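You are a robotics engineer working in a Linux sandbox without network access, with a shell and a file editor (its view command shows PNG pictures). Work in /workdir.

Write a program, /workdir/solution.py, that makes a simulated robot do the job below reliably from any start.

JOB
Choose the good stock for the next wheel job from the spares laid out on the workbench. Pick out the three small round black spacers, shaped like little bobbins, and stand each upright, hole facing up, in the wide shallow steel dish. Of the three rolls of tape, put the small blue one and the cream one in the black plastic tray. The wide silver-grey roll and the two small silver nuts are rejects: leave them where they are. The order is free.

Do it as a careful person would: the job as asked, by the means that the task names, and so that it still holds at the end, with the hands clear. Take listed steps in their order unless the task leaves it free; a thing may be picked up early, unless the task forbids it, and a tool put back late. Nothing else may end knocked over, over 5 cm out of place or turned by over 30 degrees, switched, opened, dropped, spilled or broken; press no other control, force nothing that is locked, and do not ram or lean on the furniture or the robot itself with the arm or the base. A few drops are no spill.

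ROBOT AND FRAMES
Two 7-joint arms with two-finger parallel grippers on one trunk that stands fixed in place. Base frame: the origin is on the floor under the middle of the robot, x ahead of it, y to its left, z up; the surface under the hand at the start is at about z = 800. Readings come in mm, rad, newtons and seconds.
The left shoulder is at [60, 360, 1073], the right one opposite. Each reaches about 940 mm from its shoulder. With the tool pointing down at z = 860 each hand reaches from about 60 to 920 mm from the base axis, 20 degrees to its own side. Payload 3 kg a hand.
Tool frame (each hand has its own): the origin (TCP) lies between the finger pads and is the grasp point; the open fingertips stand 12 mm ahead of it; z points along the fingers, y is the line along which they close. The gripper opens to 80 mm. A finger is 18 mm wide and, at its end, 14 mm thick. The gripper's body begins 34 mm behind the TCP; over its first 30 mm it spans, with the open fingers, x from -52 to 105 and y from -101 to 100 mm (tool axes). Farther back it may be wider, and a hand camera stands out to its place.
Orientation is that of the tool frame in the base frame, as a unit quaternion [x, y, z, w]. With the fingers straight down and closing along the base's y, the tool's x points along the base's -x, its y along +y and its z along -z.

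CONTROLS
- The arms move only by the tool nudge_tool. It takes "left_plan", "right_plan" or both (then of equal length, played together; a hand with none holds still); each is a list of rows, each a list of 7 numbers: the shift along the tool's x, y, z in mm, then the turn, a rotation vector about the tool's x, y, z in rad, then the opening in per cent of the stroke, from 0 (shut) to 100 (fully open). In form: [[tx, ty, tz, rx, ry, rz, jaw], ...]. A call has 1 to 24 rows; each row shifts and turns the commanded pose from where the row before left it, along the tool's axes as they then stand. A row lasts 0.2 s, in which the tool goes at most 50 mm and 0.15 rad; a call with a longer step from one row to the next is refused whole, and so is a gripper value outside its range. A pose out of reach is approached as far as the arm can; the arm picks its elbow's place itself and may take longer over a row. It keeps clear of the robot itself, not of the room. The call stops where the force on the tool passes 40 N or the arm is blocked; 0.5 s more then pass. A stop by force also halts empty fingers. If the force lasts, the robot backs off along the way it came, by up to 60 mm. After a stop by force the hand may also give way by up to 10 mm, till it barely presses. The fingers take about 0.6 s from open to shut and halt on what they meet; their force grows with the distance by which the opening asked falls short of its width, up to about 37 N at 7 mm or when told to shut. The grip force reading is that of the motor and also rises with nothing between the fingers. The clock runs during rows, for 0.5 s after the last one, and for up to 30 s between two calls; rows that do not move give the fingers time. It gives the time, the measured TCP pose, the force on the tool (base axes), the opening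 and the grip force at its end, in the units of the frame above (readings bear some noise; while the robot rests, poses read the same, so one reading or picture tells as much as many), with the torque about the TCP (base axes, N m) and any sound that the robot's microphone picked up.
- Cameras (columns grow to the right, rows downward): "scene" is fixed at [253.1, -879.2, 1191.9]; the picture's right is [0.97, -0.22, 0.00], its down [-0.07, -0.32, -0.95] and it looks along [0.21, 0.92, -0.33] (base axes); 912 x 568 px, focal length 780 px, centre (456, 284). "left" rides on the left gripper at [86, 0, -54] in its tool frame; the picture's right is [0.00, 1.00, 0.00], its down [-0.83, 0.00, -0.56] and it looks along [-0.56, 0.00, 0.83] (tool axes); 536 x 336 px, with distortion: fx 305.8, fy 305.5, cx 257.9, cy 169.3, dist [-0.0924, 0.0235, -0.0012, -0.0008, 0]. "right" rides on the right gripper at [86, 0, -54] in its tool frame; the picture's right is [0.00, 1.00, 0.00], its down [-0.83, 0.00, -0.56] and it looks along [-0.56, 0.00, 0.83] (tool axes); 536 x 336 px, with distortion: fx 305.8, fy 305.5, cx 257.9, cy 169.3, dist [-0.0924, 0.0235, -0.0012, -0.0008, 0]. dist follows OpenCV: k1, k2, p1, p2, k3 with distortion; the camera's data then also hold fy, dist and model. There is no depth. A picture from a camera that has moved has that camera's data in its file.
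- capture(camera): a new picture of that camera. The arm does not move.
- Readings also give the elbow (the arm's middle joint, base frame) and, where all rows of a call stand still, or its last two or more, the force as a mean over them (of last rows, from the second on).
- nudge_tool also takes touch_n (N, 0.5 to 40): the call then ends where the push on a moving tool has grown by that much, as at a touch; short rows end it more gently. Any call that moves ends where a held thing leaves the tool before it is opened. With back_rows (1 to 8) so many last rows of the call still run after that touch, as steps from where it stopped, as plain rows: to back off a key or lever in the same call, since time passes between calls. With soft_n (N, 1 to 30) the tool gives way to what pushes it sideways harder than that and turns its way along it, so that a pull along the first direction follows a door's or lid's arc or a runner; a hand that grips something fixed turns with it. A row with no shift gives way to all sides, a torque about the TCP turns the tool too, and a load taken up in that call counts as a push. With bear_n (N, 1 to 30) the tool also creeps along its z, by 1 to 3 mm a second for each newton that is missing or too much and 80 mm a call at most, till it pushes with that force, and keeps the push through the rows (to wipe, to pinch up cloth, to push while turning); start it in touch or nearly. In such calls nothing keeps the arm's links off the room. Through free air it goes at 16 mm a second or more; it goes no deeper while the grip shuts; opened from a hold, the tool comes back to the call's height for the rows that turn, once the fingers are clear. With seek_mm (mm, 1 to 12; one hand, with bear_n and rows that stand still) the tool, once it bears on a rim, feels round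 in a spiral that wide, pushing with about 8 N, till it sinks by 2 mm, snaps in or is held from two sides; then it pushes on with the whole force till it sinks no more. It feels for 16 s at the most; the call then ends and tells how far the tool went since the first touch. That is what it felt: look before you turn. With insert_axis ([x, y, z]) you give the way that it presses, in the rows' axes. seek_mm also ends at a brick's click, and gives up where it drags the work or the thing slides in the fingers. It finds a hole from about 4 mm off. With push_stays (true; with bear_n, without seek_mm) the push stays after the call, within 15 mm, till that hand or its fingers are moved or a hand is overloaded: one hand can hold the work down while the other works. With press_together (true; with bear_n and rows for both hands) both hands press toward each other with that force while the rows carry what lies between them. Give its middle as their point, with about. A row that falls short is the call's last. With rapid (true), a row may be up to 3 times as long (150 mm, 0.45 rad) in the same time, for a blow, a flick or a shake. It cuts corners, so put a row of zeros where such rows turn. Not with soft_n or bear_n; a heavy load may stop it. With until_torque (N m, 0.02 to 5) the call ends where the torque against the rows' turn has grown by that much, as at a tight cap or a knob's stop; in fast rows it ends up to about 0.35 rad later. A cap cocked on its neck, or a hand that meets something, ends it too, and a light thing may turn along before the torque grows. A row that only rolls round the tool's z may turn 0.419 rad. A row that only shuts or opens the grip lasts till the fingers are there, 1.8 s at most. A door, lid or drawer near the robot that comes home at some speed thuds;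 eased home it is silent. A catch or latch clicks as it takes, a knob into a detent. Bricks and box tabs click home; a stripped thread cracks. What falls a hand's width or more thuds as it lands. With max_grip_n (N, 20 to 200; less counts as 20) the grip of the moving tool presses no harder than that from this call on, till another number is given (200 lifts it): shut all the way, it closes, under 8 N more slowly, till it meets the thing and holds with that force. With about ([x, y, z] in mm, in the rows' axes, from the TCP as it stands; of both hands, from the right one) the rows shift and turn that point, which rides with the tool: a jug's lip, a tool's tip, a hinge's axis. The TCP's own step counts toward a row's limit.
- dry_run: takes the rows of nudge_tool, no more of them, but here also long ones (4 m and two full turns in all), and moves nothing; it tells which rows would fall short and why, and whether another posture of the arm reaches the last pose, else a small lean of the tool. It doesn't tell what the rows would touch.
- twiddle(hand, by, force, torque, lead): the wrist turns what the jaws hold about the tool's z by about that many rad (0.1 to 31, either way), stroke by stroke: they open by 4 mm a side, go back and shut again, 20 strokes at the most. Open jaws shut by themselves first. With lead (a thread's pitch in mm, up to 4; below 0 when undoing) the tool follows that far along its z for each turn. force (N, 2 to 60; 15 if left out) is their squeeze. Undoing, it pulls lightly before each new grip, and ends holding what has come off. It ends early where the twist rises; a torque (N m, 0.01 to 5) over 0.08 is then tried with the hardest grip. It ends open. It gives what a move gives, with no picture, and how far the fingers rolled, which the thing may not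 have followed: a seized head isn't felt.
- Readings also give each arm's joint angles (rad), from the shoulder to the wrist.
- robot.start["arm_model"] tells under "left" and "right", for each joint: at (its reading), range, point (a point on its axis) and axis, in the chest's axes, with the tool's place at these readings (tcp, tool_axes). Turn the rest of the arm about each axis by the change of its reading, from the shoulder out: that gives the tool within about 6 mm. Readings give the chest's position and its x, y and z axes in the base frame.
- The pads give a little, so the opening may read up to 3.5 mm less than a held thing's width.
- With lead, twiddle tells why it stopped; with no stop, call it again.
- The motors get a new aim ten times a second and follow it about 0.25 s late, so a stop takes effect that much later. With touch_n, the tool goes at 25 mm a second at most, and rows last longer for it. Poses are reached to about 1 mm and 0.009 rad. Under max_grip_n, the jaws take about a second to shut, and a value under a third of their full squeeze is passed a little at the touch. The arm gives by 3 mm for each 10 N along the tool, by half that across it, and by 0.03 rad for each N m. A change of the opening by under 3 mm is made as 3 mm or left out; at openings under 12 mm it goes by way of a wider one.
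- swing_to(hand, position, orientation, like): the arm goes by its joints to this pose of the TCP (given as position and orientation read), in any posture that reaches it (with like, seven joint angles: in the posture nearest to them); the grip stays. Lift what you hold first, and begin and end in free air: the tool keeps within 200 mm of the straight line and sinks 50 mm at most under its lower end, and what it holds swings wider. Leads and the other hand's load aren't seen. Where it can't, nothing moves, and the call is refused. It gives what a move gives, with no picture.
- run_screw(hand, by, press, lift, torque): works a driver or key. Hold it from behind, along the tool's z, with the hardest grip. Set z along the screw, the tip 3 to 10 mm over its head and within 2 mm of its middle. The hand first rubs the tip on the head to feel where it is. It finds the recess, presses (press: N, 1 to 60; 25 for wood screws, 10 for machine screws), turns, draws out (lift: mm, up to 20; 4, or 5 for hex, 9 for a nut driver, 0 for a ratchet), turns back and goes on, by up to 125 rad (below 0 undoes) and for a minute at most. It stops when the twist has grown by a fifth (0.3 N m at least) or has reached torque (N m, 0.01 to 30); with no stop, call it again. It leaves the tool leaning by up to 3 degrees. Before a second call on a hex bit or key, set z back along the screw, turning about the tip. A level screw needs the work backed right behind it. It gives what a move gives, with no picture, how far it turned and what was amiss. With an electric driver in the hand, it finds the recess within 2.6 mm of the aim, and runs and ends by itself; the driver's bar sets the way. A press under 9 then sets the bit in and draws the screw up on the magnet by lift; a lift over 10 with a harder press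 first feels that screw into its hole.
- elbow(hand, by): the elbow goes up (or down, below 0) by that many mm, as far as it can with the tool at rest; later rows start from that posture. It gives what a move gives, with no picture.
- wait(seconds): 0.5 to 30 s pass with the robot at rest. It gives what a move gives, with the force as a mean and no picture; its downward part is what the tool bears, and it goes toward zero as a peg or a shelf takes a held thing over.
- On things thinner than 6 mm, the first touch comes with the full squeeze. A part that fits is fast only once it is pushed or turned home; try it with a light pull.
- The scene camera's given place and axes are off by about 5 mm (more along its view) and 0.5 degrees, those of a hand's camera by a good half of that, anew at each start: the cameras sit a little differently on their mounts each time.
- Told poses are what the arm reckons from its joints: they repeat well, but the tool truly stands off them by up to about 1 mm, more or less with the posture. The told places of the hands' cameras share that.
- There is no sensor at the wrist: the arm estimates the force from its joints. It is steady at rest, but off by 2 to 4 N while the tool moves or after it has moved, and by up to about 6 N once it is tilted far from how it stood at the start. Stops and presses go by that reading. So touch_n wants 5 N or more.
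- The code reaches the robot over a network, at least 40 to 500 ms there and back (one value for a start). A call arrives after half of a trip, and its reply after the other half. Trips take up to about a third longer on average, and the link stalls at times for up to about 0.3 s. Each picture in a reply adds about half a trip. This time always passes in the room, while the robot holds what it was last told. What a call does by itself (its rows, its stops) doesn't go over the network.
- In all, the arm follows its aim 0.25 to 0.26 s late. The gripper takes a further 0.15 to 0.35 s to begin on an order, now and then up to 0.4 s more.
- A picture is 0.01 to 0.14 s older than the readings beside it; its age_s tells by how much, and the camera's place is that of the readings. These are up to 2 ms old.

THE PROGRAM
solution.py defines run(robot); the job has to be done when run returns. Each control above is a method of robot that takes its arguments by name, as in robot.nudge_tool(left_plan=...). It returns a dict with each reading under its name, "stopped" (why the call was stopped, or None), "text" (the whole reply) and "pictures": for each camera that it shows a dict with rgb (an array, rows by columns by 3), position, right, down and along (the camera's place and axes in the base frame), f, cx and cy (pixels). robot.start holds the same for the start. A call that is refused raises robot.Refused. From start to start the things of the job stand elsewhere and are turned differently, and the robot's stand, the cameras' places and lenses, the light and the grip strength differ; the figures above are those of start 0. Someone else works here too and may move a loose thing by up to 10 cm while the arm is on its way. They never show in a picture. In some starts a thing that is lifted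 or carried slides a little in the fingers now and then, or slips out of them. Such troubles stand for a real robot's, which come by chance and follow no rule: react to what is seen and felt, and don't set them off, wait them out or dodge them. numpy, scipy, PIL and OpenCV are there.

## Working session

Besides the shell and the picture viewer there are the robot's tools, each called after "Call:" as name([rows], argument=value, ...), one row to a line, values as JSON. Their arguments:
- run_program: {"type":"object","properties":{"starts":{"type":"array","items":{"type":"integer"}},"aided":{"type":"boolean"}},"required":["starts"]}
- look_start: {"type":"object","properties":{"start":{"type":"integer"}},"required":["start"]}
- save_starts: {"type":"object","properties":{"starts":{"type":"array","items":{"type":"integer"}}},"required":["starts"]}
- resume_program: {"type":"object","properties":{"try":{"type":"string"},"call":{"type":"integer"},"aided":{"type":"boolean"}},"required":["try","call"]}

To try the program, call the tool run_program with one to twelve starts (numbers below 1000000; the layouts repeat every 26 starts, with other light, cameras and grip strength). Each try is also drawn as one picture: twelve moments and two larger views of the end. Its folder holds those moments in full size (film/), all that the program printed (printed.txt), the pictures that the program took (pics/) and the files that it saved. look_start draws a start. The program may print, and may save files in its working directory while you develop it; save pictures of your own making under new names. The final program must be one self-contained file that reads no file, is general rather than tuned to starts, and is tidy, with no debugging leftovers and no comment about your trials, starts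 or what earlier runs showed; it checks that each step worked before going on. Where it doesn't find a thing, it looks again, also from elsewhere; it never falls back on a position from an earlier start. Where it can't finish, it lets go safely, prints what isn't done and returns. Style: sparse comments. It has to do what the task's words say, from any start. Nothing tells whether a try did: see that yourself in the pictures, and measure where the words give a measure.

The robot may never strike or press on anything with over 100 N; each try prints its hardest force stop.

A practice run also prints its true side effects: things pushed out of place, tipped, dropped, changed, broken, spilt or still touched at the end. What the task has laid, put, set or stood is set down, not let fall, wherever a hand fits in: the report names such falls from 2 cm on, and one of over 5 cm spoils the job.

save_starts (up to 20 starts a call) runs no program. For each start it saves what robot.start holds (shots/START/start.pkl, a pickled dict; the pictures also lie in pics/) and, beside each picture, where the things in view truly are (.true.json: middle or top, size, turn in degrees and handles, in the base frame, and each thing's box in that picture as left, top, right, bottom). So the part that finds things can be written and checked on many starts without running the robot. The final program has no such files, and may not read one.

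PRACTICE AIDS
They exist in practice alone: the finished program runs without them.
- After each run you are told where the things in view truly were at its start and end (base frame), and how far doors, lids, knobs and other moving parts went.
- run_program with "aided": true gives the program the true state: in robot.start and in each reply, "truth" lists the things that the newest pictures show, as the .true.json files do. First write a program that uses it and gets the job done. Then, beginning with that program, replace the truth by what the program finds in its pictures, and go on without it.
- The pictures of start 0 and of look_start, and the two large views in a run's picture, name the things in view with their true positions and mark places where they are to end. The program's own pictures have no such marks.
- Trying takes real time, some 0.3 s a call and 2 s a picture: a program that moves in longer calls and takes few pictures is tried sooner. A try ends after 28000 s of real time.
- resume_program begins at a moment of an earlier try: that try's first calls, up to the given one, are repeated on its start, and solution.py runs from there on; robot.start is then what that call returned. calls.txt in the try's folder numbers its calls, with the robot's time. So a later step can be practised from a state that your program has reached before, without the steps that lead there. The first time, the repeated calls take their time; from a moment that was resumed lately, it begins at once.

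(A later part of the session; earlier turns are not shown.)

```bash
cd /workdir && cat dev/p3_plan.py dev/p4_arms.py
```

```text
# ---------------------------------------------------------------- planning
# A pose is (x, y, z, yaw, tilt): the tool's x heads along yaw, the fingers close along a level line,
# and a positive tilt swings them toward the camera's side.

SHOULDER = dict(left=np.array([60.0, 360.0, 1073.0]), right=np.array([60.0, -360.0, 1073.0]))
UPPER_ARM, FOREARM, FOREARM_KINK, WRIST_BACK, WRIST_ASIDE = 326.0, 393.0, 0.21, 207.0, 88.0
TWISTS = dict(right=np.radians(np.arange(-90, 181, 10)), left=-np.radians(np.arange(-90, 181, 10)))
TILTS = np.radians([0, 8, 15, 20, 25, 30, 35])
# A lying spacer is taken leaning back and set down leaning forward, with the wrist out to the side where it stays high.
RIGHTING_PICK_TILTS, RIGHTING_TILT = np.radians([-20, -10, 0]), np.radians(47)
RIGHTING_TWISTS = np.radians([-90, -75, -60, 60, 75, 90])
STROKE, SKIM = 80.0, 12.0
HELD_OPENINGS = dict(spacer=(12, 18), blue=(57, 65), cream=(14, 22))
OPEN_TO_PICK = dict(spacer=32.0, blue=80.0, cream=46.0)
OPEN_TO_LEAVE = dict(spacer=23.0, blue=72.0, cream=30.0)
BODY = np.vstack([box((-15, 0, 15), np.linspace(-101, 101, 21), (-34,)), box((-22, 22), np.linspace(-101, 101, 11), (-42,)),
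                  box((-32, 32), np.linspace(-101, 101, 5), (-100,)), box((-52, -40), (-17, 0, 17), (-44.5,)),
                  box((76, 96), (-15, 15), (-46,)), box((109,), (-15, 15), (-66,))])


def frame(yaw, tilt):
    yaw, tilt = np.broadcast_arrays(yaw, tilt)
    c, s, ct, st = np.cos(yaw), np.sin(yaw), np.cos(tilt), np.sin(tilt)
    return np.stack([np.stack([c * ct, s * ct, st], -1), np.stack([s, -c, 0 * s], -1),
                     np.stack([c * st, s * st, -ct], -1)], -1)


def plain_yaw(hand, xy):
    """The yaw at which the wrist is untwisted, with the camera on the shoulder's side."""
    d = np.asarray(xy)[..., :2] - SHOULDER[hand][:2]
    return np.arctan2(d[..., 1], d[..., 0]) + np.pi


def wrist_distance(hand, pose):
    axis = frame(pose[..., 3], pose[..., 4])[..., 2]
    wrist = pose[..., :3] - WRIST_BACK * axis - SHOULDER[hand]
    along = (wrist * axis).sum(-1)
    across = np.linalg.norm(wrist - along[..., None] * axis, axis=-1)
    return np.hypot(along, across - WRIST_ASIDE)


def spare_reach(hand, pose):
    return UPPER_ARM + FOREARM - wrist_distance(hand, pose)


def within_reach(hand, pose, spare):
    """The pose drawn in toward the shoulder until the arm has that much reach to spare."""
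    inward = frame(plain_yaw(hand, pose), 0)[..., :2, 0] * np.maximum(spare - spare_reach(hand, pose), 0)[..., None]
    return np.concatenate([pose[..., :2] + inward, pose[..., 2:]], -1)


def wrist_cost(hand, pose):
    """Grows as a tilt away from the shoulder brings the tool in line with the forearm, where the wrist spins."""
    d = np.clip(wrist_distance(hand, pose), 100, UPPER_ARM + FOREARM - 1)
    slope = np.arccos((d * d + FOREARM ** 2 - UPPER_ARM ** 2) / (2 * d * FOREARM))
    slope += FOREARM_KINK + (SHOULDER[hand][2] - pose[..., 2] - WRIST_BACK * np.cos(pose[..., 4])) / d
    outward = -pose[..., 4] * np.cos(pose[..., 3] - plain_yaw(hand, pose))
    return (np.clip(0.45 - (np.pi / 2 - slope - outward), 0, np.maximum(outward, 0)) / 0.1) ** 2


def hand_points(opening):
    w = opening / 2
    fingers = [np.vstack([box((-9, 0, 9), (s * w, s * (w + 7), s * (w + 14)), (12,)),
                          box((-10, 0, 10), (s * w, s * (w + 15)), (3, -5)),
                          box((-11, 0, 11), (s * w, s * (w + 26)), (-22,))]) for s in (-1, 1)]
    return np.vstack(fingers + [BODY])


def clearance(points, thing):
    """How far points stay from a thing; height counts threefold, as it is better known."""
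    above = points[..., 2] - thing.top
    aside = thing.outside(points)
    if thing.kind in ("dish", "tray"):
        flare = np.clip(11 + 0.4 * above, 0, 11)
        aside = np.maximum(aside, flare - thing.outside(points, floor=True))
    return np.maximum(aside, 3 * above).min(-1)


def pose_cost(hand, poses, opening, things):
    """For poses of one height and tilt: infinite out of reach or in collision, and growing as either comes near."""
    reach = spare_reach(hand, poses)
    cost = np.where(reach > 12, (np.maximum(38 - reach, 0) / 13) ** 2 + wrist_cost(hand, poses), np.inf)
    _, _, z, _, tilt = poses[0, 0]
    points = hand_points(opening)
    offsets = points @ frame(0, tilt).T
    for thing in things:
        low = z + offsets[:, 2] < thing.top + 4
        if not low.any():
            continue
        near = np.isfinite(cost) & (thing.outside(poses) < np.linalg.norm(offsets[low, :2], axis=1).max() + 12)
        gap = clearance(poses[near][:, None, :3] + points[low] @ frame(poses[near][:, 3], tilt).transpose(0, 2, 1), thing)
        unsure = thing.kind in ("nut", "clutter")
        cost[near] += np.where((gap > 2) | unsure, (np.clip(12 - gap, 0, 14) / 4) ** 2, np.inf)
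    return cost


@dataclass
class Grip:
    hand: str
    kind: str
    tilt: float
    side: int = 0
    rise: float = 0.0
    rights: bool = False

    @property
    def height(self):
        """Of the grasp point over the thing's foot; a tilted hand takes the rolls higher up."""
        tips = dict(spacer=1.8, blue=3.5 + 5 * self.tilt, cream=5 + 8 * self.tilt)[self.kind] + self.rise
        return tips + 12 * np.cos(self.tilt) + 9 * abs(np.sin(self.tilt))

    def aside(self, yaw):
        """From the grasp point to the thing's middle: the cream roll is wider than the jaws and is held by its wall."""
        offset = [8 * np.tan(self.tilt) * self.rights, self.side * (RADIUS["cream"] + CREAM_BORE) / 2]
        return frame(yaw, 0)[..., :2, :2] @ offset

    def options(self, site, opening, things, twists):
        """The poses [spot, twist] that hold the thing on each spot, and their costs."""
        spots = site.spots[:, None]
        yaw = plain_yaw(self.hand, spots) + twists
        poses = np.concatenate([at_height(spots - self.aside(yaw), site.foot + self.height),
                                at_height(yaw[..., None], self.tilt)], -1)
        return poses, pose_cost(self.hand, poses, opening, things) + site.costs[:, None] + 0.15 * np.abs(twists)

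    @property
    def cost(self):
        return 8 * (self.tilt - RIGHTING_PICK_TILTS[0] if self.rights else self.tilt ** 2) + self.rise


def grips(kind):
    return [Grip(hand, kind, tilt, side, rise) for hand in SHOULDER for tilt in TILTS
            for side in ((1, -1) if kind == "cream" else (0,)) for rise in ((0, 1.5) if kind == "spacer" else (0,))]


def righting_grips():
    return [Grip(hand, "spacer", tilt, rights=True) for hand in SHOULDER for tilt in RIGHTING_PICK_TILTS]


@dataclass
class Site:
    """Spots where a thing may stand, each with a cost."""
    spots: np.ndarray
    costs: np.ndarray
    foot: float
    holder: Thing = None


@dataclass
class Plan:
    cost: float
    grip: Grip
    pick: np.ndarray
    place: np.ndarray
    site: Site


def plan_transfers(thing, site, others, choices):
    """Ways to take the thing to the site with one hand, best first."""
    start, plans = Site(thing.xy[None], np.zeros(1), thing.foot), []
    for grip in choices if len(site.spots) else ():
        taking, leaving, end_grip = TWISTS[grip.hand], TWISTS[grip.hand], grip
        if grip.rights:
            along = (thing.yaw - plain_yaw(grip.hand, thing.xy)) % np.pi + np.pi * np.arange(-2, 2)
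            taking = along[(along > taking.min() - 0.3) & (along < taking.max() + 0.3)]
            leaving, end_grip = RIGHTING_TWISTS, replace(grip, tilt=RIGHTING_TILT)
        (picks,), (pick_cost,) = grip.options(start, OPEN_TO_PICK[thing.kind], others, taking)
        if not np.isfinite(pick_cost).any():
            continue
        if grip.rights:
            # The end on the camera's side comes up, and that should be the one that was on top before.
            pick_cost += 15 * (np.cos(picks[:, 3] - thing.yaw) < 0)
        places, place_cost = end_grip.options(site, OPEN_TO_LEAVE[thing.kind], others, leaving)
        total = pick_cost[:, None] + place_cost.min(0) + 0.3 * np.abs(taking[:, None] - leaving) + grip.cost
        i, j = np.unravel_index(total.argmin(), total.shape)
        plans.append(Plan(total[i, j], grip, picks[i], places[place_cost[:, j].argmin(), j], site))
    return sorted((p for p in plans if np.isfinite(p.cost)), key=lambda p: p.cost)


def free_spots(kind, holder, things):
    """Spots on a container's floor with room for the thing; cramped ones cost more."""
    step, wall, apart = (4, 14, 10) if holder.kind == "dish" else (8, 5, 4)
    cells = Grid(-TRAY_HALF // step * step, TRAY_HALF, step).xy.reshape(-1, 2)
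    spots = holder.xy + cells @ turn2(holder.yaw).T
    room = -holder.outside(spots, floor=True) - RADIUS[kind] - wall
    for thing in things:
        if thing.foot > BENCH:
            room = np.minimum(room, thing.outside(spots) - RADIUS[kind] - apart)
    costs = (np.maximum(12 - room, 0) / 7) ** 2 * (holder.kind == "tray")
    return Site(spots[room > 0], costs[room > 0], DISH_FLOOR if holder.kind == "dish" else TRAY_FLOOR, holder)


def dish_site(dish, things):
    """Three slots in a triangle, drawn in toward the shoulder as the dish lies farther off."""
    site = free_spots("spacer", dish, things)
    away = min((dish.xy - s[:2] for s in SHOULDER.values()), key=np.linalg.norm)
    far = np.clip((np.linalg.norm(away) - 790) / 70, 0, 1)
    slots = (1 - far) * np.array([[-26, 0], [12, 23], [12, -23]]) + far * np.array([[-35, 0], [-10, 20], [-10, -20]])
    slots = dish.xy + slots @ turn2(np.arctan2(away[1], away[0])).T
    site.costs = (np.linalg.norm(site.spots[:, None] - slots, axis=-1).min(1) / 3) ** 1.5
    return site


def tray_site(kind, tray, things, later=None):
    """Spots in the tray, each charged with the best that it leaves for the later roll."""
    site = free_spots(kind, tray, things)
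    rest = later and free_spots(later, tray, things)
    if rest and len(rest.spots):
        base = np.min([g.options(rest, OPEN_TO_LEAVE[later], [tray], TWISTS[g.hand])[1].min(1) + g.cost
                       for g in grips(later)], 0)
        gap = np.linalg.norm(site.spots[:, None] - rest.spots, axis=-1) - RADIUS[kind] - RADIUS[later]
        crowding = np.where(gap > 8, (np.maximum(20 - gap, 0) / 7) ** 2, np.inf)
        site.costs = site.costs + np.minimum((base + crowding).min(1), 40)
    return site


def depth_within(landmarks, spots):
    """The bench is known to be there between the things that were found on it."""
    outline = cv2.convexHull(np.float32(landmarks))
    depths = [cv2.pointPolygonTest(outline, (float(x), float(y)), True) for x, y in spots.reshape(-1, 2)]
    return np.reshape(depths, spots.shape[:-1])


def bench_site(thing, others, landmarks):
    """Free spots of the bench, best where both hands reach."""
    spots = Grid((350, -300), (760, 301), 25).xy.reshape(-1, 2)
    room = np.min([t.outside(spots) for t in others], 0, initial=100) - RADIUS[thing.kind]
    farthest = np.max([np.linalg.norm(spots - s[:2], axis=1) for s in SHOULDER.values()], 0)
    ok = (depth_within(landmarks, spots) > 20) & (room > 12)
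    costs = (np.maximum(50 - room, 0) / 15) ** 2 + (np.maximum(farthest - 700, 0) / 30) ** 2
    costs += np.linalg.norm(spots - thing.xy, axis=1) / 300
    return Site(spots[ok], costs[ok], BENCH)


def skim_heights(grip, paths, things):
    """Heights for paths [step, path] that keep the load just over the bench wherever nothing is near."""
    points = hand_points(2 * RADIUS["spacer"]) @ np.swapaxes(frame(paths[..., 3], paths[..., 4]), -1, -2)
    least = np.full(paths.shape[:2], BENCH + SKIM + grip.height)
    for thing in things:
        by = thing.outside(paths) < 150
        near = thing.outside(paths[by][:, None, :2] + points[by][..., :2]) < 18
        least[by] = np.maximum(least[by], np.where(near, thing.top + 10 - points[by][..., 2], 0).max(-1))
    run = np.cumsum(np.linalg.norm(np.diff(paths, axis=0, prepend=paths[:1]) * [1, 1, 0, 50, 50], axis=-1), 0)
    return (np.minimum(least, paths[..., 2]) - 1.3 * np.abs(run[:, None] - run)).max(1)


def carry_path(grip, start, goal, others, holder, landmarks):
    """A way that stays over bare bench where it can; a spacer is also kept low, as a fall may topple it."""
    span = goal - start
    along, across = np.r_[span[:2], 0, 0, 0], np.r_[-span[1], span[0], 0, 0, 0]
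    bends = np.array([a * along + b * across for a in (0, -0.2, 0.2) for b in np.linspace(-0.4, 0.4, 21)])
    u = np.linspace(0, 1, 81)[:, None, None]
    paths = start + u * span + 4 * u * (1 - u) * bends
    load = paths[..., :2] + grip.aside(paths[..., 3])
    risk = 1 + np.clip(-depth_within(landmarks, load) / 4 - 2, 0, None) + wrist_cost(grip.hand, paths) / 4
    risk += 10 * np.clip(12 - spare_reach(grip.hand, paths), 0, None)
    for thing in others:
        if thing is not holder:
            gap = thing.outside(paths) - 110 if thing.kind == "clutter" else thing.outside(load) - RADIUS[grip.kind]
            risk += dict(nut=1, spacer=2, tray=10).get(thing.kind, 5) * np.clip(1 - gap / 25, 0, 1)
    if grip.kind == "spacer" and {t.kind for t in others} >= {*EDGES, "tray"}:
        paths[..., 2] = skim_heights(grip, paths, others)
        risk += ((paths[..., 2] - grip.height - BENCH - SKIM) / 14) ** 2
    return paths[:, (np.linalg.norm(np.diff(load, axis=0), axis=-1) * risk[1:]).sum(0).argmin()]


def look_pose(hand, xy, z, yaw):
    """A pose at that height, heading about so, whose camera looks steeply down on xy, clear of the fingers."""
    yaws, tilts = (a.ravel() for a in np.meshgrid(plain_yaw(hand, xy) + TWISTS[hand], TILTS))
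    camera = frame(yaws, tilts) @ [86, 0, -54]
    ahead = (np.tan(0.42 - tilts) * (z + camera[:, 2] - BENCH))[:, None] * frame(yaws, 0)[:, :2, 0]
    poses = np.column_stack([at_height(xy - camera[:, :2] + ahead, z), yaws, tilts])
    strain = np.maximum(25 - spare_reach(hand, poses), 0) / 4 + 0.3 * wrist_cost(hand, poses)
    return within_reach(hand, poses[(np.abs(yaws - yaw) + 5 * np.abs(tilts - 0.3) + strain).argmin()], 25)

# ---------------------------------------------------------------- moving

CARRY, TRAVEL, HIGH = BENCH + 53, BENCH + 90, BENCH + 200
ELBOW_UP = [0.0, -0.6, 0.0, 2.4, 0.0, 1.3, 0.0]
PARK = dict(left=(310.0, 500.0, BENCH + 380), right=(310.0, -500.0, BENCH + 380))


class Trouble(Exception):
    """A step did not work out; the things have to be looked at again."""


def raised(pose, z):
    return np.r_[pose[:2], z, pose[3:]]


def resampled(path, run, at):
    return np.column_stack([np.interp(at, run, column) for column in path.T])


class Arms:
    def __init__(self, robot):
        self.robot, self.state = robot, robot.start
        self.jaw = {hand: self.opening(hand) for hand in SHOULDER}
        self.trails = {}

    def opening(self, hand):
        return float(np.clip(self.state[hand + "_opening"], 0, STROKE))

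    def placement(self, hand):
        return np.array(self.state[hand + "_position"], float), Rotation.from_quat(self.state[hand + "_orientation"]).as_matrix()

    def pose(self, hand):
        p, axes = self.placement(hand)
        yaw = np.arctan2(axes[0, 1], -axes[1, 1])
        tilt = np.arctan2(axes[:2, 2] @ [np.cos(yaw), np.sin(yaw)], -axes[2, 2])
        middle = plain_yaw(hand, p) + TWISTS[hand].mean()
        return np.r_[p, middle + (yaw - middle + np.pi) % (2 * np.pi) - np.pi, tilt]

    def rows(self, hand, poses):
        p, axes = self.placement(hand)
        rows = []
        for pose in poses:
            new = frame(pose[3], pose[4])
            turn = Rotation.from_matrix(axes.T @ new).as_rotvec()
            rows.append([float(v) for v in (*axes.T @ (pose[:3] - p), *turn, 100 * self.jaw[hand] / STROKE)])
            p, axes = pose[:3], new
        return rows

    def send(self, paths, **options):
        plans = {hand + "_plan": self.rows(hand, poses) for hand, poses in paths.items()}
        self.trails.update(paths)
        try:
            self.state = self.robot.nudge_tool(**plans, **options)
        except self.robot.Refused as refusal:
            raise Trouble(f"a move was refused: {refusal}")
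        return self.state["stopped"]

    def before_stop(self, hand):
        """Where the hand was when its last move was told to stop, which takes effect about two rows later."""
        trail = self.trails[hand]
        at = np.arange(0, len(trail), 0.1)
        row = at[np.linalg.norm(resampled(trail, range(len(trail)), at)[:, :3] - self.pose(hand)[:3], axis=1).argmin()]
        return resampled(trail, range(len(trail)), [row - 1.8])[0]

    def follow(self, paths, pace=1.0):
        """Takes each hand along its path of poses, easing in and out."""
        steps = np.array([np.diff(path, axis=0) for path in paths.values()])
        steps = np.maximum(np.linalg.norm(steps[..., :3], axis=-1) / 46, np.linalg.norm(steps[..., 3:], axis=-1) / 0.135)
        run = np.r_[0, np.cumsum(steps.max(0) + 1e-6)]
        count = int(1.5 * run[-1] / pace) + 2
        legs = -(-count // 23)
        count = -(-count // legs)
        t = np.minimum(np.arange(1, count + 2) / count, 1)
        for leg in range(legs):
            at = run[-1] * (leg + t * t * (3 - 2 * t)) / legs
            poses = {hand: resampled(path, run, at) for hand, path in paths.items()}
            stopped = self.send(poses)
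            if stopped:
                raise Trouble(stopped)
            for hand in paths:
                self.check_arrival(hand, poses[hand][-1], 8)

    def check_arrival(self, hand, pose, slack):
        p, axes = self.placement(hand)
        if np.abs(p - pose[:3]).max() > slack or np.abs(axes - frame(pose[3], pose[4])).max() > 0.06:
            raise Trouble(f"the {hand} hand fell short")

    def move(self, targets, pace=1.0):
        lines = {hand: np.linspace(self.pose(hand), pose, 21) for hand, pose in targets.items()}
        self.follow({hand: within_reach(hand, line, min(25, *spare_reach(hand, line[[0, -1]])))
                     for hand, line in lines.items()}, pace)

    def go(self, hand, pose, pace=1.0):
        self.move({hand: pose}, pace)

    def reachable(self, hand, waypoints):
        poses = [self.pose(hand)]
        for pose in waypoints:
            poses.extend(np.linspace(poses[-1], pose, 2 + int(abs(pose[3] - poses[-1][3]) / 1.2))[1:])
        return "fall short" not in self.robot.dry_run(**{hand + "_plan": self.rows(hand, poses[1:])})["text"]

    def rise(self, hand, z=TRAVEL):
        if self.pose(hand)[2] < z - 3:
            self.go(hand, raised(self.pose(hand), z))

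    def strained(self, hand):
        """Whether the arm has twisted itself toward the ends of its joints or stretched its elbow through."""
        joints = np.abs(self.state[hand + "_joint angles"])
        return max(joints[2], joints[4]) > 1.3 or joints[3] < 0.55

    def park(self, hand):
        """Takes the hand up and out of the way, with the arm in its plain posture."""
        pose = np.r_[PARK[hand], plain_yaw(hand, PARK[hand]), 0]
        if np.abs(self.pose(hand) - pose)[:3].max() < 10 and not self.strained(hand):
            return
        with suppress(Trouble):
            self.rise(hand)
            if self.pose(hand)[2] < HIGH:
                self.go(hand, within_reach(hand, raised(self.pose(hand), HIGH), 25))
            if not self.strained(hand):
                return self.go(hand, pose)
        try:
            self.state = self.robot.swing_to(hand=hand, position=list(PARK[hand]), like=ELBOW_UP,
                                             orientation=Rotation.from_matrix(frame(*pose[3:])).as_quat().tolist())
        except self.robot.Refused:
            self.go(hand, pose)

    def lower(self, hand, pose, step, force):
        """Goes down to the pose, or until it touches something; tells whether it touched."""
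        for _ in range(5):
            start = self.pose(hand)
            count = int(np.clip(np.ceil(np.linalg.norm(pose[:3] - start[:3]) / step), 1, 24))
            stopped = self.send({hand: np.linspace(start, pose, count + 1)[1:]}, touch_n=force)
            if not stopped:
                self.check_arrival(hand, pose, 3.5)
                return False
            if "force" not in stopped:
                raise Trouble(stopped)
            if start[2] - self.pose(hand)[2] < 1.5:
                break
        return True

    def set_jaw(self, hand, opening):
        self.jaw[hand] = opening
        self.state = self.robot.nudge_tool(**{hand + "_plan": [[0, 0, 0, 0, 0, 0, 100 * opening / STROKE]]})

    def look(self, hand):
        p, axes = self.placement(hand)
        blockers = [p + points @ axes.T for points in finger_hulls(self.opening(hand))]
        return View(self.robot.capture(camera=hand)["pictures"][hand], blockers)
```

```bash
cd /workdir && cat dev/p5_job.py dev/p9_dev.py dev/build.sh dev/ld.py dev/lg.sh dev/ed.py
```

```text
# ---------------------------------------------------------------- the job

NAMES = dict(spacer="spacer", blue="blue tape", cream="cream tape")
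HOLDERS = dict(spacer="dish", blue="tray", cream="tray")
WANTED = dict(spacer=3, blue=1, cream=1)
TRIES_EACH = 8
CARRY_PACE = 0.75
SURELY_BLACK = 0.95
# Survey stations: x, tilt in degrees, y of the left hand, y of the right hand.
STATIONS = [(430, 25, 400, -100), (430, 25, 100, -400), (640, 8, 100, -400), (640, 8, 400, -100)]
STATION_SHIFTS = [(0, 0), (-70, 110), (-40, -110)]


def count_near(spots, xy, reach=20):
    return sum(np.linalg.norm(spot - xy) < reach for spot in spots)


class Job:
    def __init__(self, robot):
        self.arms = Arms(robot)
        self.things, self.landmarks, self.bumps = [], [], []
        self.setbacks, self.not_spacers, self.falls = [], [], []
        self.tries = dict.fromkeys(WANTED, 0)
        self.held = None

    def all(self, kind):
        return [t for t in self.things if t.kind == kind]

    def one(self, kind):
        return next(iter(self.all(kind)), None)

    def others(self, *things):
        return [t for t in self.things + self.bumps if t not in things]

    def placed(self, kind):
        return [t for t in self.all(kind) if t.foot > BENCH and not t.lying
                and (kind != "spacer" or self.one("dish").outside(t.xy, floor=True) < -18)]

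    def undone(self):
        return [kind for kind, count in WANTED.items() if len(self.placed(kind)) < count]

    def survey(self, shift):
        arms, views = self.arms, []
        for hand in SHOULDER:
            if arms.pose(hand)[2] < HIGH + 20 or arms.strained(hand):
                arms.park(hand)
        arms.jaw = dict(left=0.0, right=0.0)
        for x, tilt, *ys in STATIONS:
            arms.move({hand: np.r_[x + shift[0], y + shift[1], BENCH + 360, np.pi, np.radians(tilt)]
                       for hand, y in zip(("left", "right"), ys)})
            views += [arms.look("left"), arms.look("right")]
        large = find_large(views)
        clutter = find_clutter(views, large)
        spots, lumps = find_small(views, large)
        spots = [s for s in spots if count_near([p[:2] for p in SHOULDER.values()], s.xy, 900)]
        self.landmarks += [t.xy for t in large] + [s.xy for s in spots if s.score > SURELY_BLACK]
        self.things = large + clutter + lumps
        self.things += [s if self.may_be_spacer(s) else replace(s, kind="nut") for s in spots]
        dish = self.one("dish")
        if dish:
            hand = min(SHOULDER, key=lambda h: np.linalg.norm(dish.xy - SHOULDER[h][:2]))
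            self.take_over(hand)
            self.inspect_dish(hand)

    def may_be_spacer(self, spot):
        if spot.score > SURELY_BLACK:
            return count_near(self.not_spacers, spot.xy) < 2
        return (not count_near(self.not_spacers, spot.xy) and not count_near([c.xy for c in self.all("clutter")], spot.xy, 120)
                and len(self.landmarks) > 2 and depth_within(self.landmarks, spot.xy) > -100)

    def take_over(self, hand):
        self.arms.park("left" if hand == "right" else "right")
        if self.arms.strained(hand):
            self.arms.park(hand)
        self.arms.rise(hand)

    def view_of(self, hand, thing, yaw):
        self.arms.go(hand, look_pose(hand, thing.xy, TRAVEL if thing.kind == "spacer" else BENCH + 125, yaw))
        return self.arms.look(hand)

    def inspect_dish(self, hand):
        dish, known = self.one("dish"), [s.xy for s in self.placed("spacer")]
        view = self.view_of(hand, dish, self.arms.pose(hand)[3])
        dish.xy = (find_round([view], Grid.around(dish.xy, 130, 1), "dish") or dish).xy
        self.things = [t for t in self.things if t.kind != "spacer" or t.foot == BENCH]
        for spacer in find_spacers(view, dish.xy, DISH_FLOOR_R, DISH_FLOOR):
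            # Seen at a slant, a standing and a lying spacer look much the same.
            if spacer.lying or not count_near(known, spacer.xy, 8):
                spacer = self.look_closely(hand, spacer, self.arms.pose(hand)[3]) or spacer
            self.things.append(spacer)

    def ways(self, thing):
        """Sites and grips in order of preference; a spot on the bench lets the other hand or another grip go on."""
        others = self.others(thing)
        bench = bench_site(thing, others, self.landmarks)
        if thing.lying:
            # A toppled spacer's top points away from where it came down.
            fall = min(self.falls, key=thing.outside, default=thing.xy)
            thing.yaw += np.pi * (thing.local(fall)[0] > 0)
            yield bench, righting_grips()
        elif thing.kind == "spacer":
            yield dish_site(self.one("dish"), others), grips("spacer")
        else:
            later = "cream" if thing.kind == "blue" and "cream" in self.undone() else None
            yield tray_site(thing.kind, self.one("tray"), others, later), grips(thing.kind)
        yield bench, grips(thing.kind)

    def choose(self, thing):
        for site, choices in self.ways(thing):
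            for plan in plan_transfers(thing, site, self.others(thing), choices)[:6]:
                self.take_over(plan.grip.hand)
                stops = [raised(plan.pick, TRAVEL), plan.pick, raised(plan.pick, TRAVEL), raised(plan.place, TRAVEL), plan.place]
                if self.arms.reachable(plan.grip.hand, stops):
                    return plan
        raise Trouble(f"no way to take the {NAMES[thing.kind]}")

    def look_closely(self, hand, thing, yaw):
        """The thing as seen from just above where it is thought to be, if it is there."""
        view = self.view_of(hand, thing, yaw)
        if thing.kind == "spacer":
            return min(find_spacers(view, thing.xy, 20, thing.foot), key=lambda s: thing.outside(s.xy), default=None)
        kinds = ("cream", "grey") if thing.kind == "cream" else (thing.kind,)
        rolls = filter(None, (find_round([view], Grid.around(thing.xy, 100, 1), kind, thing.foot) for kind in kinds))
        seen = max((r for r in rolls if np.linalg.norm(r.xy - thing.xy) < 20), key=lambda r: r.score, default=None)
        return seen if seen and seen.kind == thing.kind else None

    def find_again(self, hand, thing, yaw):
        seen = self.look_closely(hand, thing, yaw)
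        if not seen:
            if thing.kind == "spacer":
                self.not_spacers.append(thing.xy)
            raise Trouble(f"no {NAMES[thing.kind]} where one was expected")
        return seen

    def aim(self, thing):
        """A plan that fits a close look at the thing."""
        plan = self.choose(thing)
        self.arms.jaw[plan.grip.hand] = OPEN_TO_PICK[thing.kind]
        seen = self.find_again(plan.grip.hand, thing, plan.pick[3])
        shift, was_lying = seen.xy - thing.xy, thing.lying
        thing.xy, thing.yaw, thing.lying = seen.xy, seen.yaw, seen.lying
        if thing in self.placed(thing.kind):
            return None
        if was_lying or thing.lying or np.linalg.norm(shift) > 8:
            return self.choose(thing)
        plan.pick[:2] += shift
        return plan

    def pick(self, thing, plan):
        arms, hand = self.arms, plan.grip.hand
        arms.jaw[hand] = OPEN_TO_PICK[thing.kind]
        arms.go(hand, raised(plan.pick, TRAVEL - 15))
        if arms.lower(hand, raised(plan.pick, plan.pick[2] + 8), 10, 8) or \
                (arms.lower(hand, plan.pick, 3, 8) and arms.pose(hand)[2] > plan.pick[2] + 1.5):
            p, axes = arms.placement(hand)
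            self.bumps = [Thing("nut", (p + axes @ [0, s * (arms.jaw[hand] / 2 + 7), 12])[:2], p[2] - 18) for s in (-1, 1)]
            raise Trouble(f"the hand met something on its way down to the {NAMES[thing.kind]}")
        arms.set_jaw(hand, 0)
        least, most = (7, 20) if thing.lying and not plan.grip.rights else HELD_OPENINGS[thing.kind]
        if not least < arms.opening(hand) < most:
            arms.set_jaw(hand, OPEN_TO_PICK[thing.kind])
            raise Trouble(f"the fingers missed the {NAMES[thing.kind]}")
        self.held = thing, plan.grip

    def holding(self):
        return self.held and self.arms.opening(self.held[1].hand) > 5

    def check_grip(self):
        if not self.holding():
            raise Trouble(f"the {NAMES[self.held[0].kind]} slipped out")

    def load(self):
        """The held thing where it hangs now."""
        thing, grip = self.held
        pose = self.arms.pose(grip.hand)
        return replace(thing, xy=pose[:2] + replace(grip, tilt=pose[4]).aside(pose[3]), foot=pose[2] - grip.height)

    def carry(self, place, holder=None):
        (thing, grip), arms = self.held, self.arms
        start, goal = raised(arms.pose(grip.hand), CARRY + grip.height), raised(place, CARRY + grip.height)
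        path = carry_path(grip, start, goal, self.others(thing), holder, self.landmarks)
        arms.go(grip.hand, path[0], CARRY_PACE)
        self.check_grip()
        arms.follow({grip.hand: path}, CARRY_PACE)
        self.check_grip()

    def set_down(self, place, foot):
        (thing, grip), arms = self.held, self.arms
        touched = arms.lower(grip.hand, raised(place, place[2] + 7), 10, 6) or \
            arms.lower(grip.hand, raised(place, place[2] - 7), 1.2, 5)
        self.check_grip()
        if not touched or arms.pose(grip.hand)[2] - place[2] > (8 if thing.kind == "spacer" else 15):
            self.bumps = [Thing("nut", self.load().xy, foot)] if touched else []
            raise Trouble(f"the {NAMES[thing.kind]} did not meet the surface where it should")
        if thing.lying:
            thing.lying, thing.yaw = False, 0.0
        thing.xy, thing.foot = self.load().xy, foot
        self.release()

    def release(self):
        (thing, grip), self.held = self.held, None
        self.arms.set_jaw(grip.hand, OPEN_TO_LEAVE[thing.kind])
        self.arms.rise(grip.hand)

    def transfer(self, thing):
        self.tries[thing.kind] += 1
        self.setbacks.append(thing.xy)
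        before = len(self.placed(thing.kind))
        plan = self.aim(thing)
        if not plan:
            return
        hand, holder = plan.grip.hand, plan.site.holder
        self.pick(thing, plan)
        self.carry(plan.place, holder)
        self.set_down(plan.place, plan.site.foot)
        self.setbacks.pop()
        if holder and holder.kind == "dish":
            self.inspect_dish(hand)
            if len(self.placed("spacer")) <= before:
                raise Trouble("the spacer is not seen standing in the dish")
        elif holder:
            thing.xy = self.find_again(hand, thing, plan.place[3]).xy
        self.bumps = []

    def put_aside(self):
        """Sets what is held on a free spot of the bench, or else on whatever is below it."""
        thing, grip = self.held
        others = self.others(thing)
        site = bench_site(self.load(), others, self.landmarks)
        poses, cost = grip.options(site, OPEN_TO_LEAVE[thing.kind], others, TWISTS[grip.hand])
        cost = cost + 1.5 * np.abs(poses[..., 3] - self.arms.pose(grip.hand)[3])
        try:
            if np.isfinite(cost).any():
                place = poses[np.unravel_index(cost.argmin(), cost.shape)]
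                self.carry(place)
                self.set_down(place, BENCH)
        finally:
            if self.holding():
                self.arms.lower(grip.hand, raised(self.arms.pose(grip.hand), BENCH + 8), 5, 6)
                self.release()

    def recover(self):
        """Frees the hands and lifts them clear."""
        try:
            if self.holding():
                self.arms.set_jaw(self.held[1].hand, 0)
            if self.holding():
                self.put_aside()
        except Trouble as trouble:
            print(f"While letting go: {trouble}")
        if self.held and self.held[0].kind == "spacer":
            self.falls.append(self.arms.before_stop(self.held[1].hand)[:2])
        self.held = None
        for hand in SHOULDER:
            self.arms.rise(hand)

    def next_thing(self):
        """Doubtful spots come last, and things that gave trouble after those that did not."""
        due = [thing for kind in self.undone() if self.one(HOLDERS[kind]) and self.tries[kind] < TRIES_EACH * WANTED[kind]
               for thing in self.all(kind) if thing not in self.placed(kind)]
        return min(due, default=None, key=lambda t: (t.kind == "spacer" and t.foot == BENCH and t.score < SURELY_BLACK,
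                                                     count_near(self.setbacks, t.xy)))

    def work(self):
        fruitless = 0
        for _ in range(30):
            try:
                self.recover()
                self.survey(STATION_SHIFTS[fruitless % len(STATION_SHIFTS)])
                fruitless += not self.next_thing()
                if not self.undone() or fruitless > len(STATION_SHIFTS):
                    return
                while self.next_thing():
                    self.transfer(self.next_thing())
            except Trouble as trouble:
                print(f"Looking again: {trouble}")

    def finish(self):
        for step in (self.recover, lambda: self.arms.park("left"), lambda: self.arms.park("right")):
            try:
                step()
            except Trouble as trouble:
                print(f"While clearing the hands: {trouble}")
        for kind in self.undone():
            print(f"Not done: {WANTED[kind] - len(self.placed(kind))} {NAMES[kind]} not in place in the {HOLDERS[kind]}")
        if not self.undone():
            print("Done.")


def run(robot):
    job = Job(robot)
    job.work()
    job.finish()


# ---- development logging
import pickle as _pk, builtins as _bi, traceback as _tb
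_run, _log, _views, _out = run, open("log.txt", "w"), [], []
def _L(*a):
    _bi.print(*a, file=_log, flush=True)
def print(*a):
    _L("PRINT", *a)
    _out.append(str(a[0]).replace("Looking again: ", "").split("; the comm")[0].replace("the held thing left the tool", "SLIP").replace("stopped in ", "")[:60])
class _R:
    def __init__(s, r): s.r, s.start, s.Refused, s.n, s.truth, s.pos = r, r.start, r.Refused, 0, r.start.get("truth"), {}
    def __getattr__(s, k):
        def f(**kw):
            s.n += 1
            o = getattr(s.r, k)(**kw)
            if o.get("truth"): s.truth = o["truth"]
            if k == "nudge_tool":
                hs = [h for h in ("left", "right") if h + "_plan" in kw]
                _L(f"  #{s.n} t{o['clock']}", *[f"{h[0]} n{len(kw[h+'_plan'])} {o[h+'_position']} w{o[h+'_opening']} F{o[h+'_force']} Q{np.round(o[h+'_joint angles'],1)}" for h in hs], kw.get("touch_n", ""), o["stopped"] or "",
                   *[l for l in o["text"].split("\n") if not l.startswith(("left_", "right_", "chest", "clock", "stopped")) and "allow a turn" not in l])
            elif k == "swing_to": _L(f"  #{s.n} swing stopped", o["stopped"], o[kw["hand"]+"_joint angles"], o[kw["hand"]+"_position"])
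            elif k == "dry_run": _L(f"  #{s.n} dry", o["text"])
            elif k == "capture" and o.get("truth"):
                for t in o["truth"]:
                    if "centre" in t:
                        key = (t["name"], tuple(t["centre"]), t.get("tilt"))
                        if key not in s.pos: s.pos[key] = 1; _L("   TRUE", *key)
            return o
        return f
def _wrap(cls, name, after):
    old = getattr(cls, name)
    def f(self, *a, **k):
        r = old(self, *a, **k); after(self, r, *a, **k); return r
    setattr(cls, name, f)
def _T(t): return f"{t.kind}({t.xy[0]:.1f},{t.xy[1]:.1f},{t.foot:.0f}{',LYING' if t.lying else ''}{f',y{np.degrees(t.yaw):.0f}' if t.kind=='tray' or t.lying else ''}|{t.score:.2f})"
Thing.__repr__ = _T
def _look(self, v, hand, load=None):
    import inspect
    _views.append(dict(v.cam, cam=hand, n=self.robot.n, tag=inspect.stack()[2].function.replace("view_of", inspect.stack()[3].function), truth=self.robot.truth, free=np.packbits(v.free), pose=self.pose(hand), opening=self.opening(hand)))
_wrap(Arms, "look", _look)
_wrap(Job, "survey", lambda s, r, *a: _L("SURVEY", [t for t in s.things if t.kind not in ("nut", "clutter")], len(s.all("nut")), len(s.all("clutter"))))
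_wrap(Job, "choose", lambda s, r, t: _L("PLAN", t, r.grip.hand, f"tilt{np.degrees(r.grip.tilt):.0f} side{r.grip.side} rise{r.grip.rise} rights{r.grip.rights} c{r.cost:.1f}", r.pick, r.place, r.site.holder))
_wrap(Job, "look_closely", lambda s, r, h, t, y: _L("LOOK", t, "->", r))
_wrap(Arms, "before_stop", lambda s, r, h: _L("PRINT fall", r))
_wrap(Job, "inspect_dish", lambda s, r, *a: _L("DISH", s.one("dish"), [t for t in s.all("spacer") if t.foot > BENCH]))
np.set_printoptions(precision=2, suppress=True)
def run(robot):
    try: _run(_R(robot))
    except Exception:
        _L(_tb.format_exc()); raise
    finally:
        [_pk.dump(_views[i:i + 50], open(f"views{i // 50:02d}.pkl", "wb")) for i in range(0, len(_views), 50)]; _bi.print(" / ".join(_out))
#!/bin/bash
cd /workdir/dev; cat p1_head.py p2_vision.py p3_plan.py p4_arms.py p5_job.py > ../solution.py
[ "$1" = final ] || cat p9_dev.py >> ../solution.py
cd ..; python3 -c "import ast;ast.parse(open('solution.py').read())" && wc -l solution.py
import sys,time,pickle,numpy as np
exec(''.join(open(f'/workdir/dev/{p}.py').read() for p in 'p1_head p2_vision p3_plan p4_arms p5_job'.split()))
np.set_printoptions(precision=2,suppress=True,linewidth=200)
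def _T(t): return f"{t.kind}({t.xy[0]:.1f},{t.xy[1]:.1f},{t.foot:.0f}{',LYING' if t.lying else ''}{f',y{np.degrees(t.yaw):.0f}' if t.kind=='tray' or t.lying else ''}|{t.score:.2f})"
Thing.__repr__=_T
import glob
def load(run): return sum((pickle.load(open(f,'rb')) for f in sorted(glob.glob(f'/workdir/runs/{run}/views*.pkl'))),[])
def runs(*pats): return sorted({f.split('/')[-2] for p in pats for f in glob.glob(f'/workdir/runs/{p}/views*.pkl')})
def mk(v):
    w=View(v); w.free=np.unpackbits(v['free'])[:w.grey.size].reshape(w.grey.shape); return w
def true(v,name): return [t for t in (v['truth'] or []) if name in t['name']]
def mk4(v):
    p,q,w=v['hands'][v['cam']]; R=Rotation.from_quat(q).as_matrix()
    return View(v,[np.array(p)+h@R.T for h in finger_hulls(w)])
def survey4(s): return [mk4(v) for v in pickle.load(open(f'/workdir/data/004_start{s}.pkl','rb'))[:8]]
#!/bin/bash
# brief log: plans, looks, truths, prints, stops and jaw moves
grep -vE " l n.* r n|dry every" runs/$1/log.txt | grep -E "^(PLAN|LOOK|DISH|PRINT|SURVEY|Trace|   TRUE)|stopped|dry| n1 |thud|sound" | sed -E 's/stopped in row ([0-9]+) \([a-z]+ hand\): the force on the tool changed.*/TOUCH/; s/; the commanded pose.*//; s/F\[[^]]*\]//; s/spare eight mm //; s/^SURVEY.*tray\([^)]*\),? ?/SURVEY /' | cut -c1-${2:-200}
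def edit(p, pairs):
    p='/workdir/dev/'+p; s=open(p).read()
    for a,b in pairs:
        assert s.count(a)==1,(p,a,s.count(a))
        s=s.replace(a,b)
    open(p,'w').write(s)
def between(p,a,b):
    s=open('/workdir/dev/'+p).read(); return s[s.index(a):s.index(b)]
```

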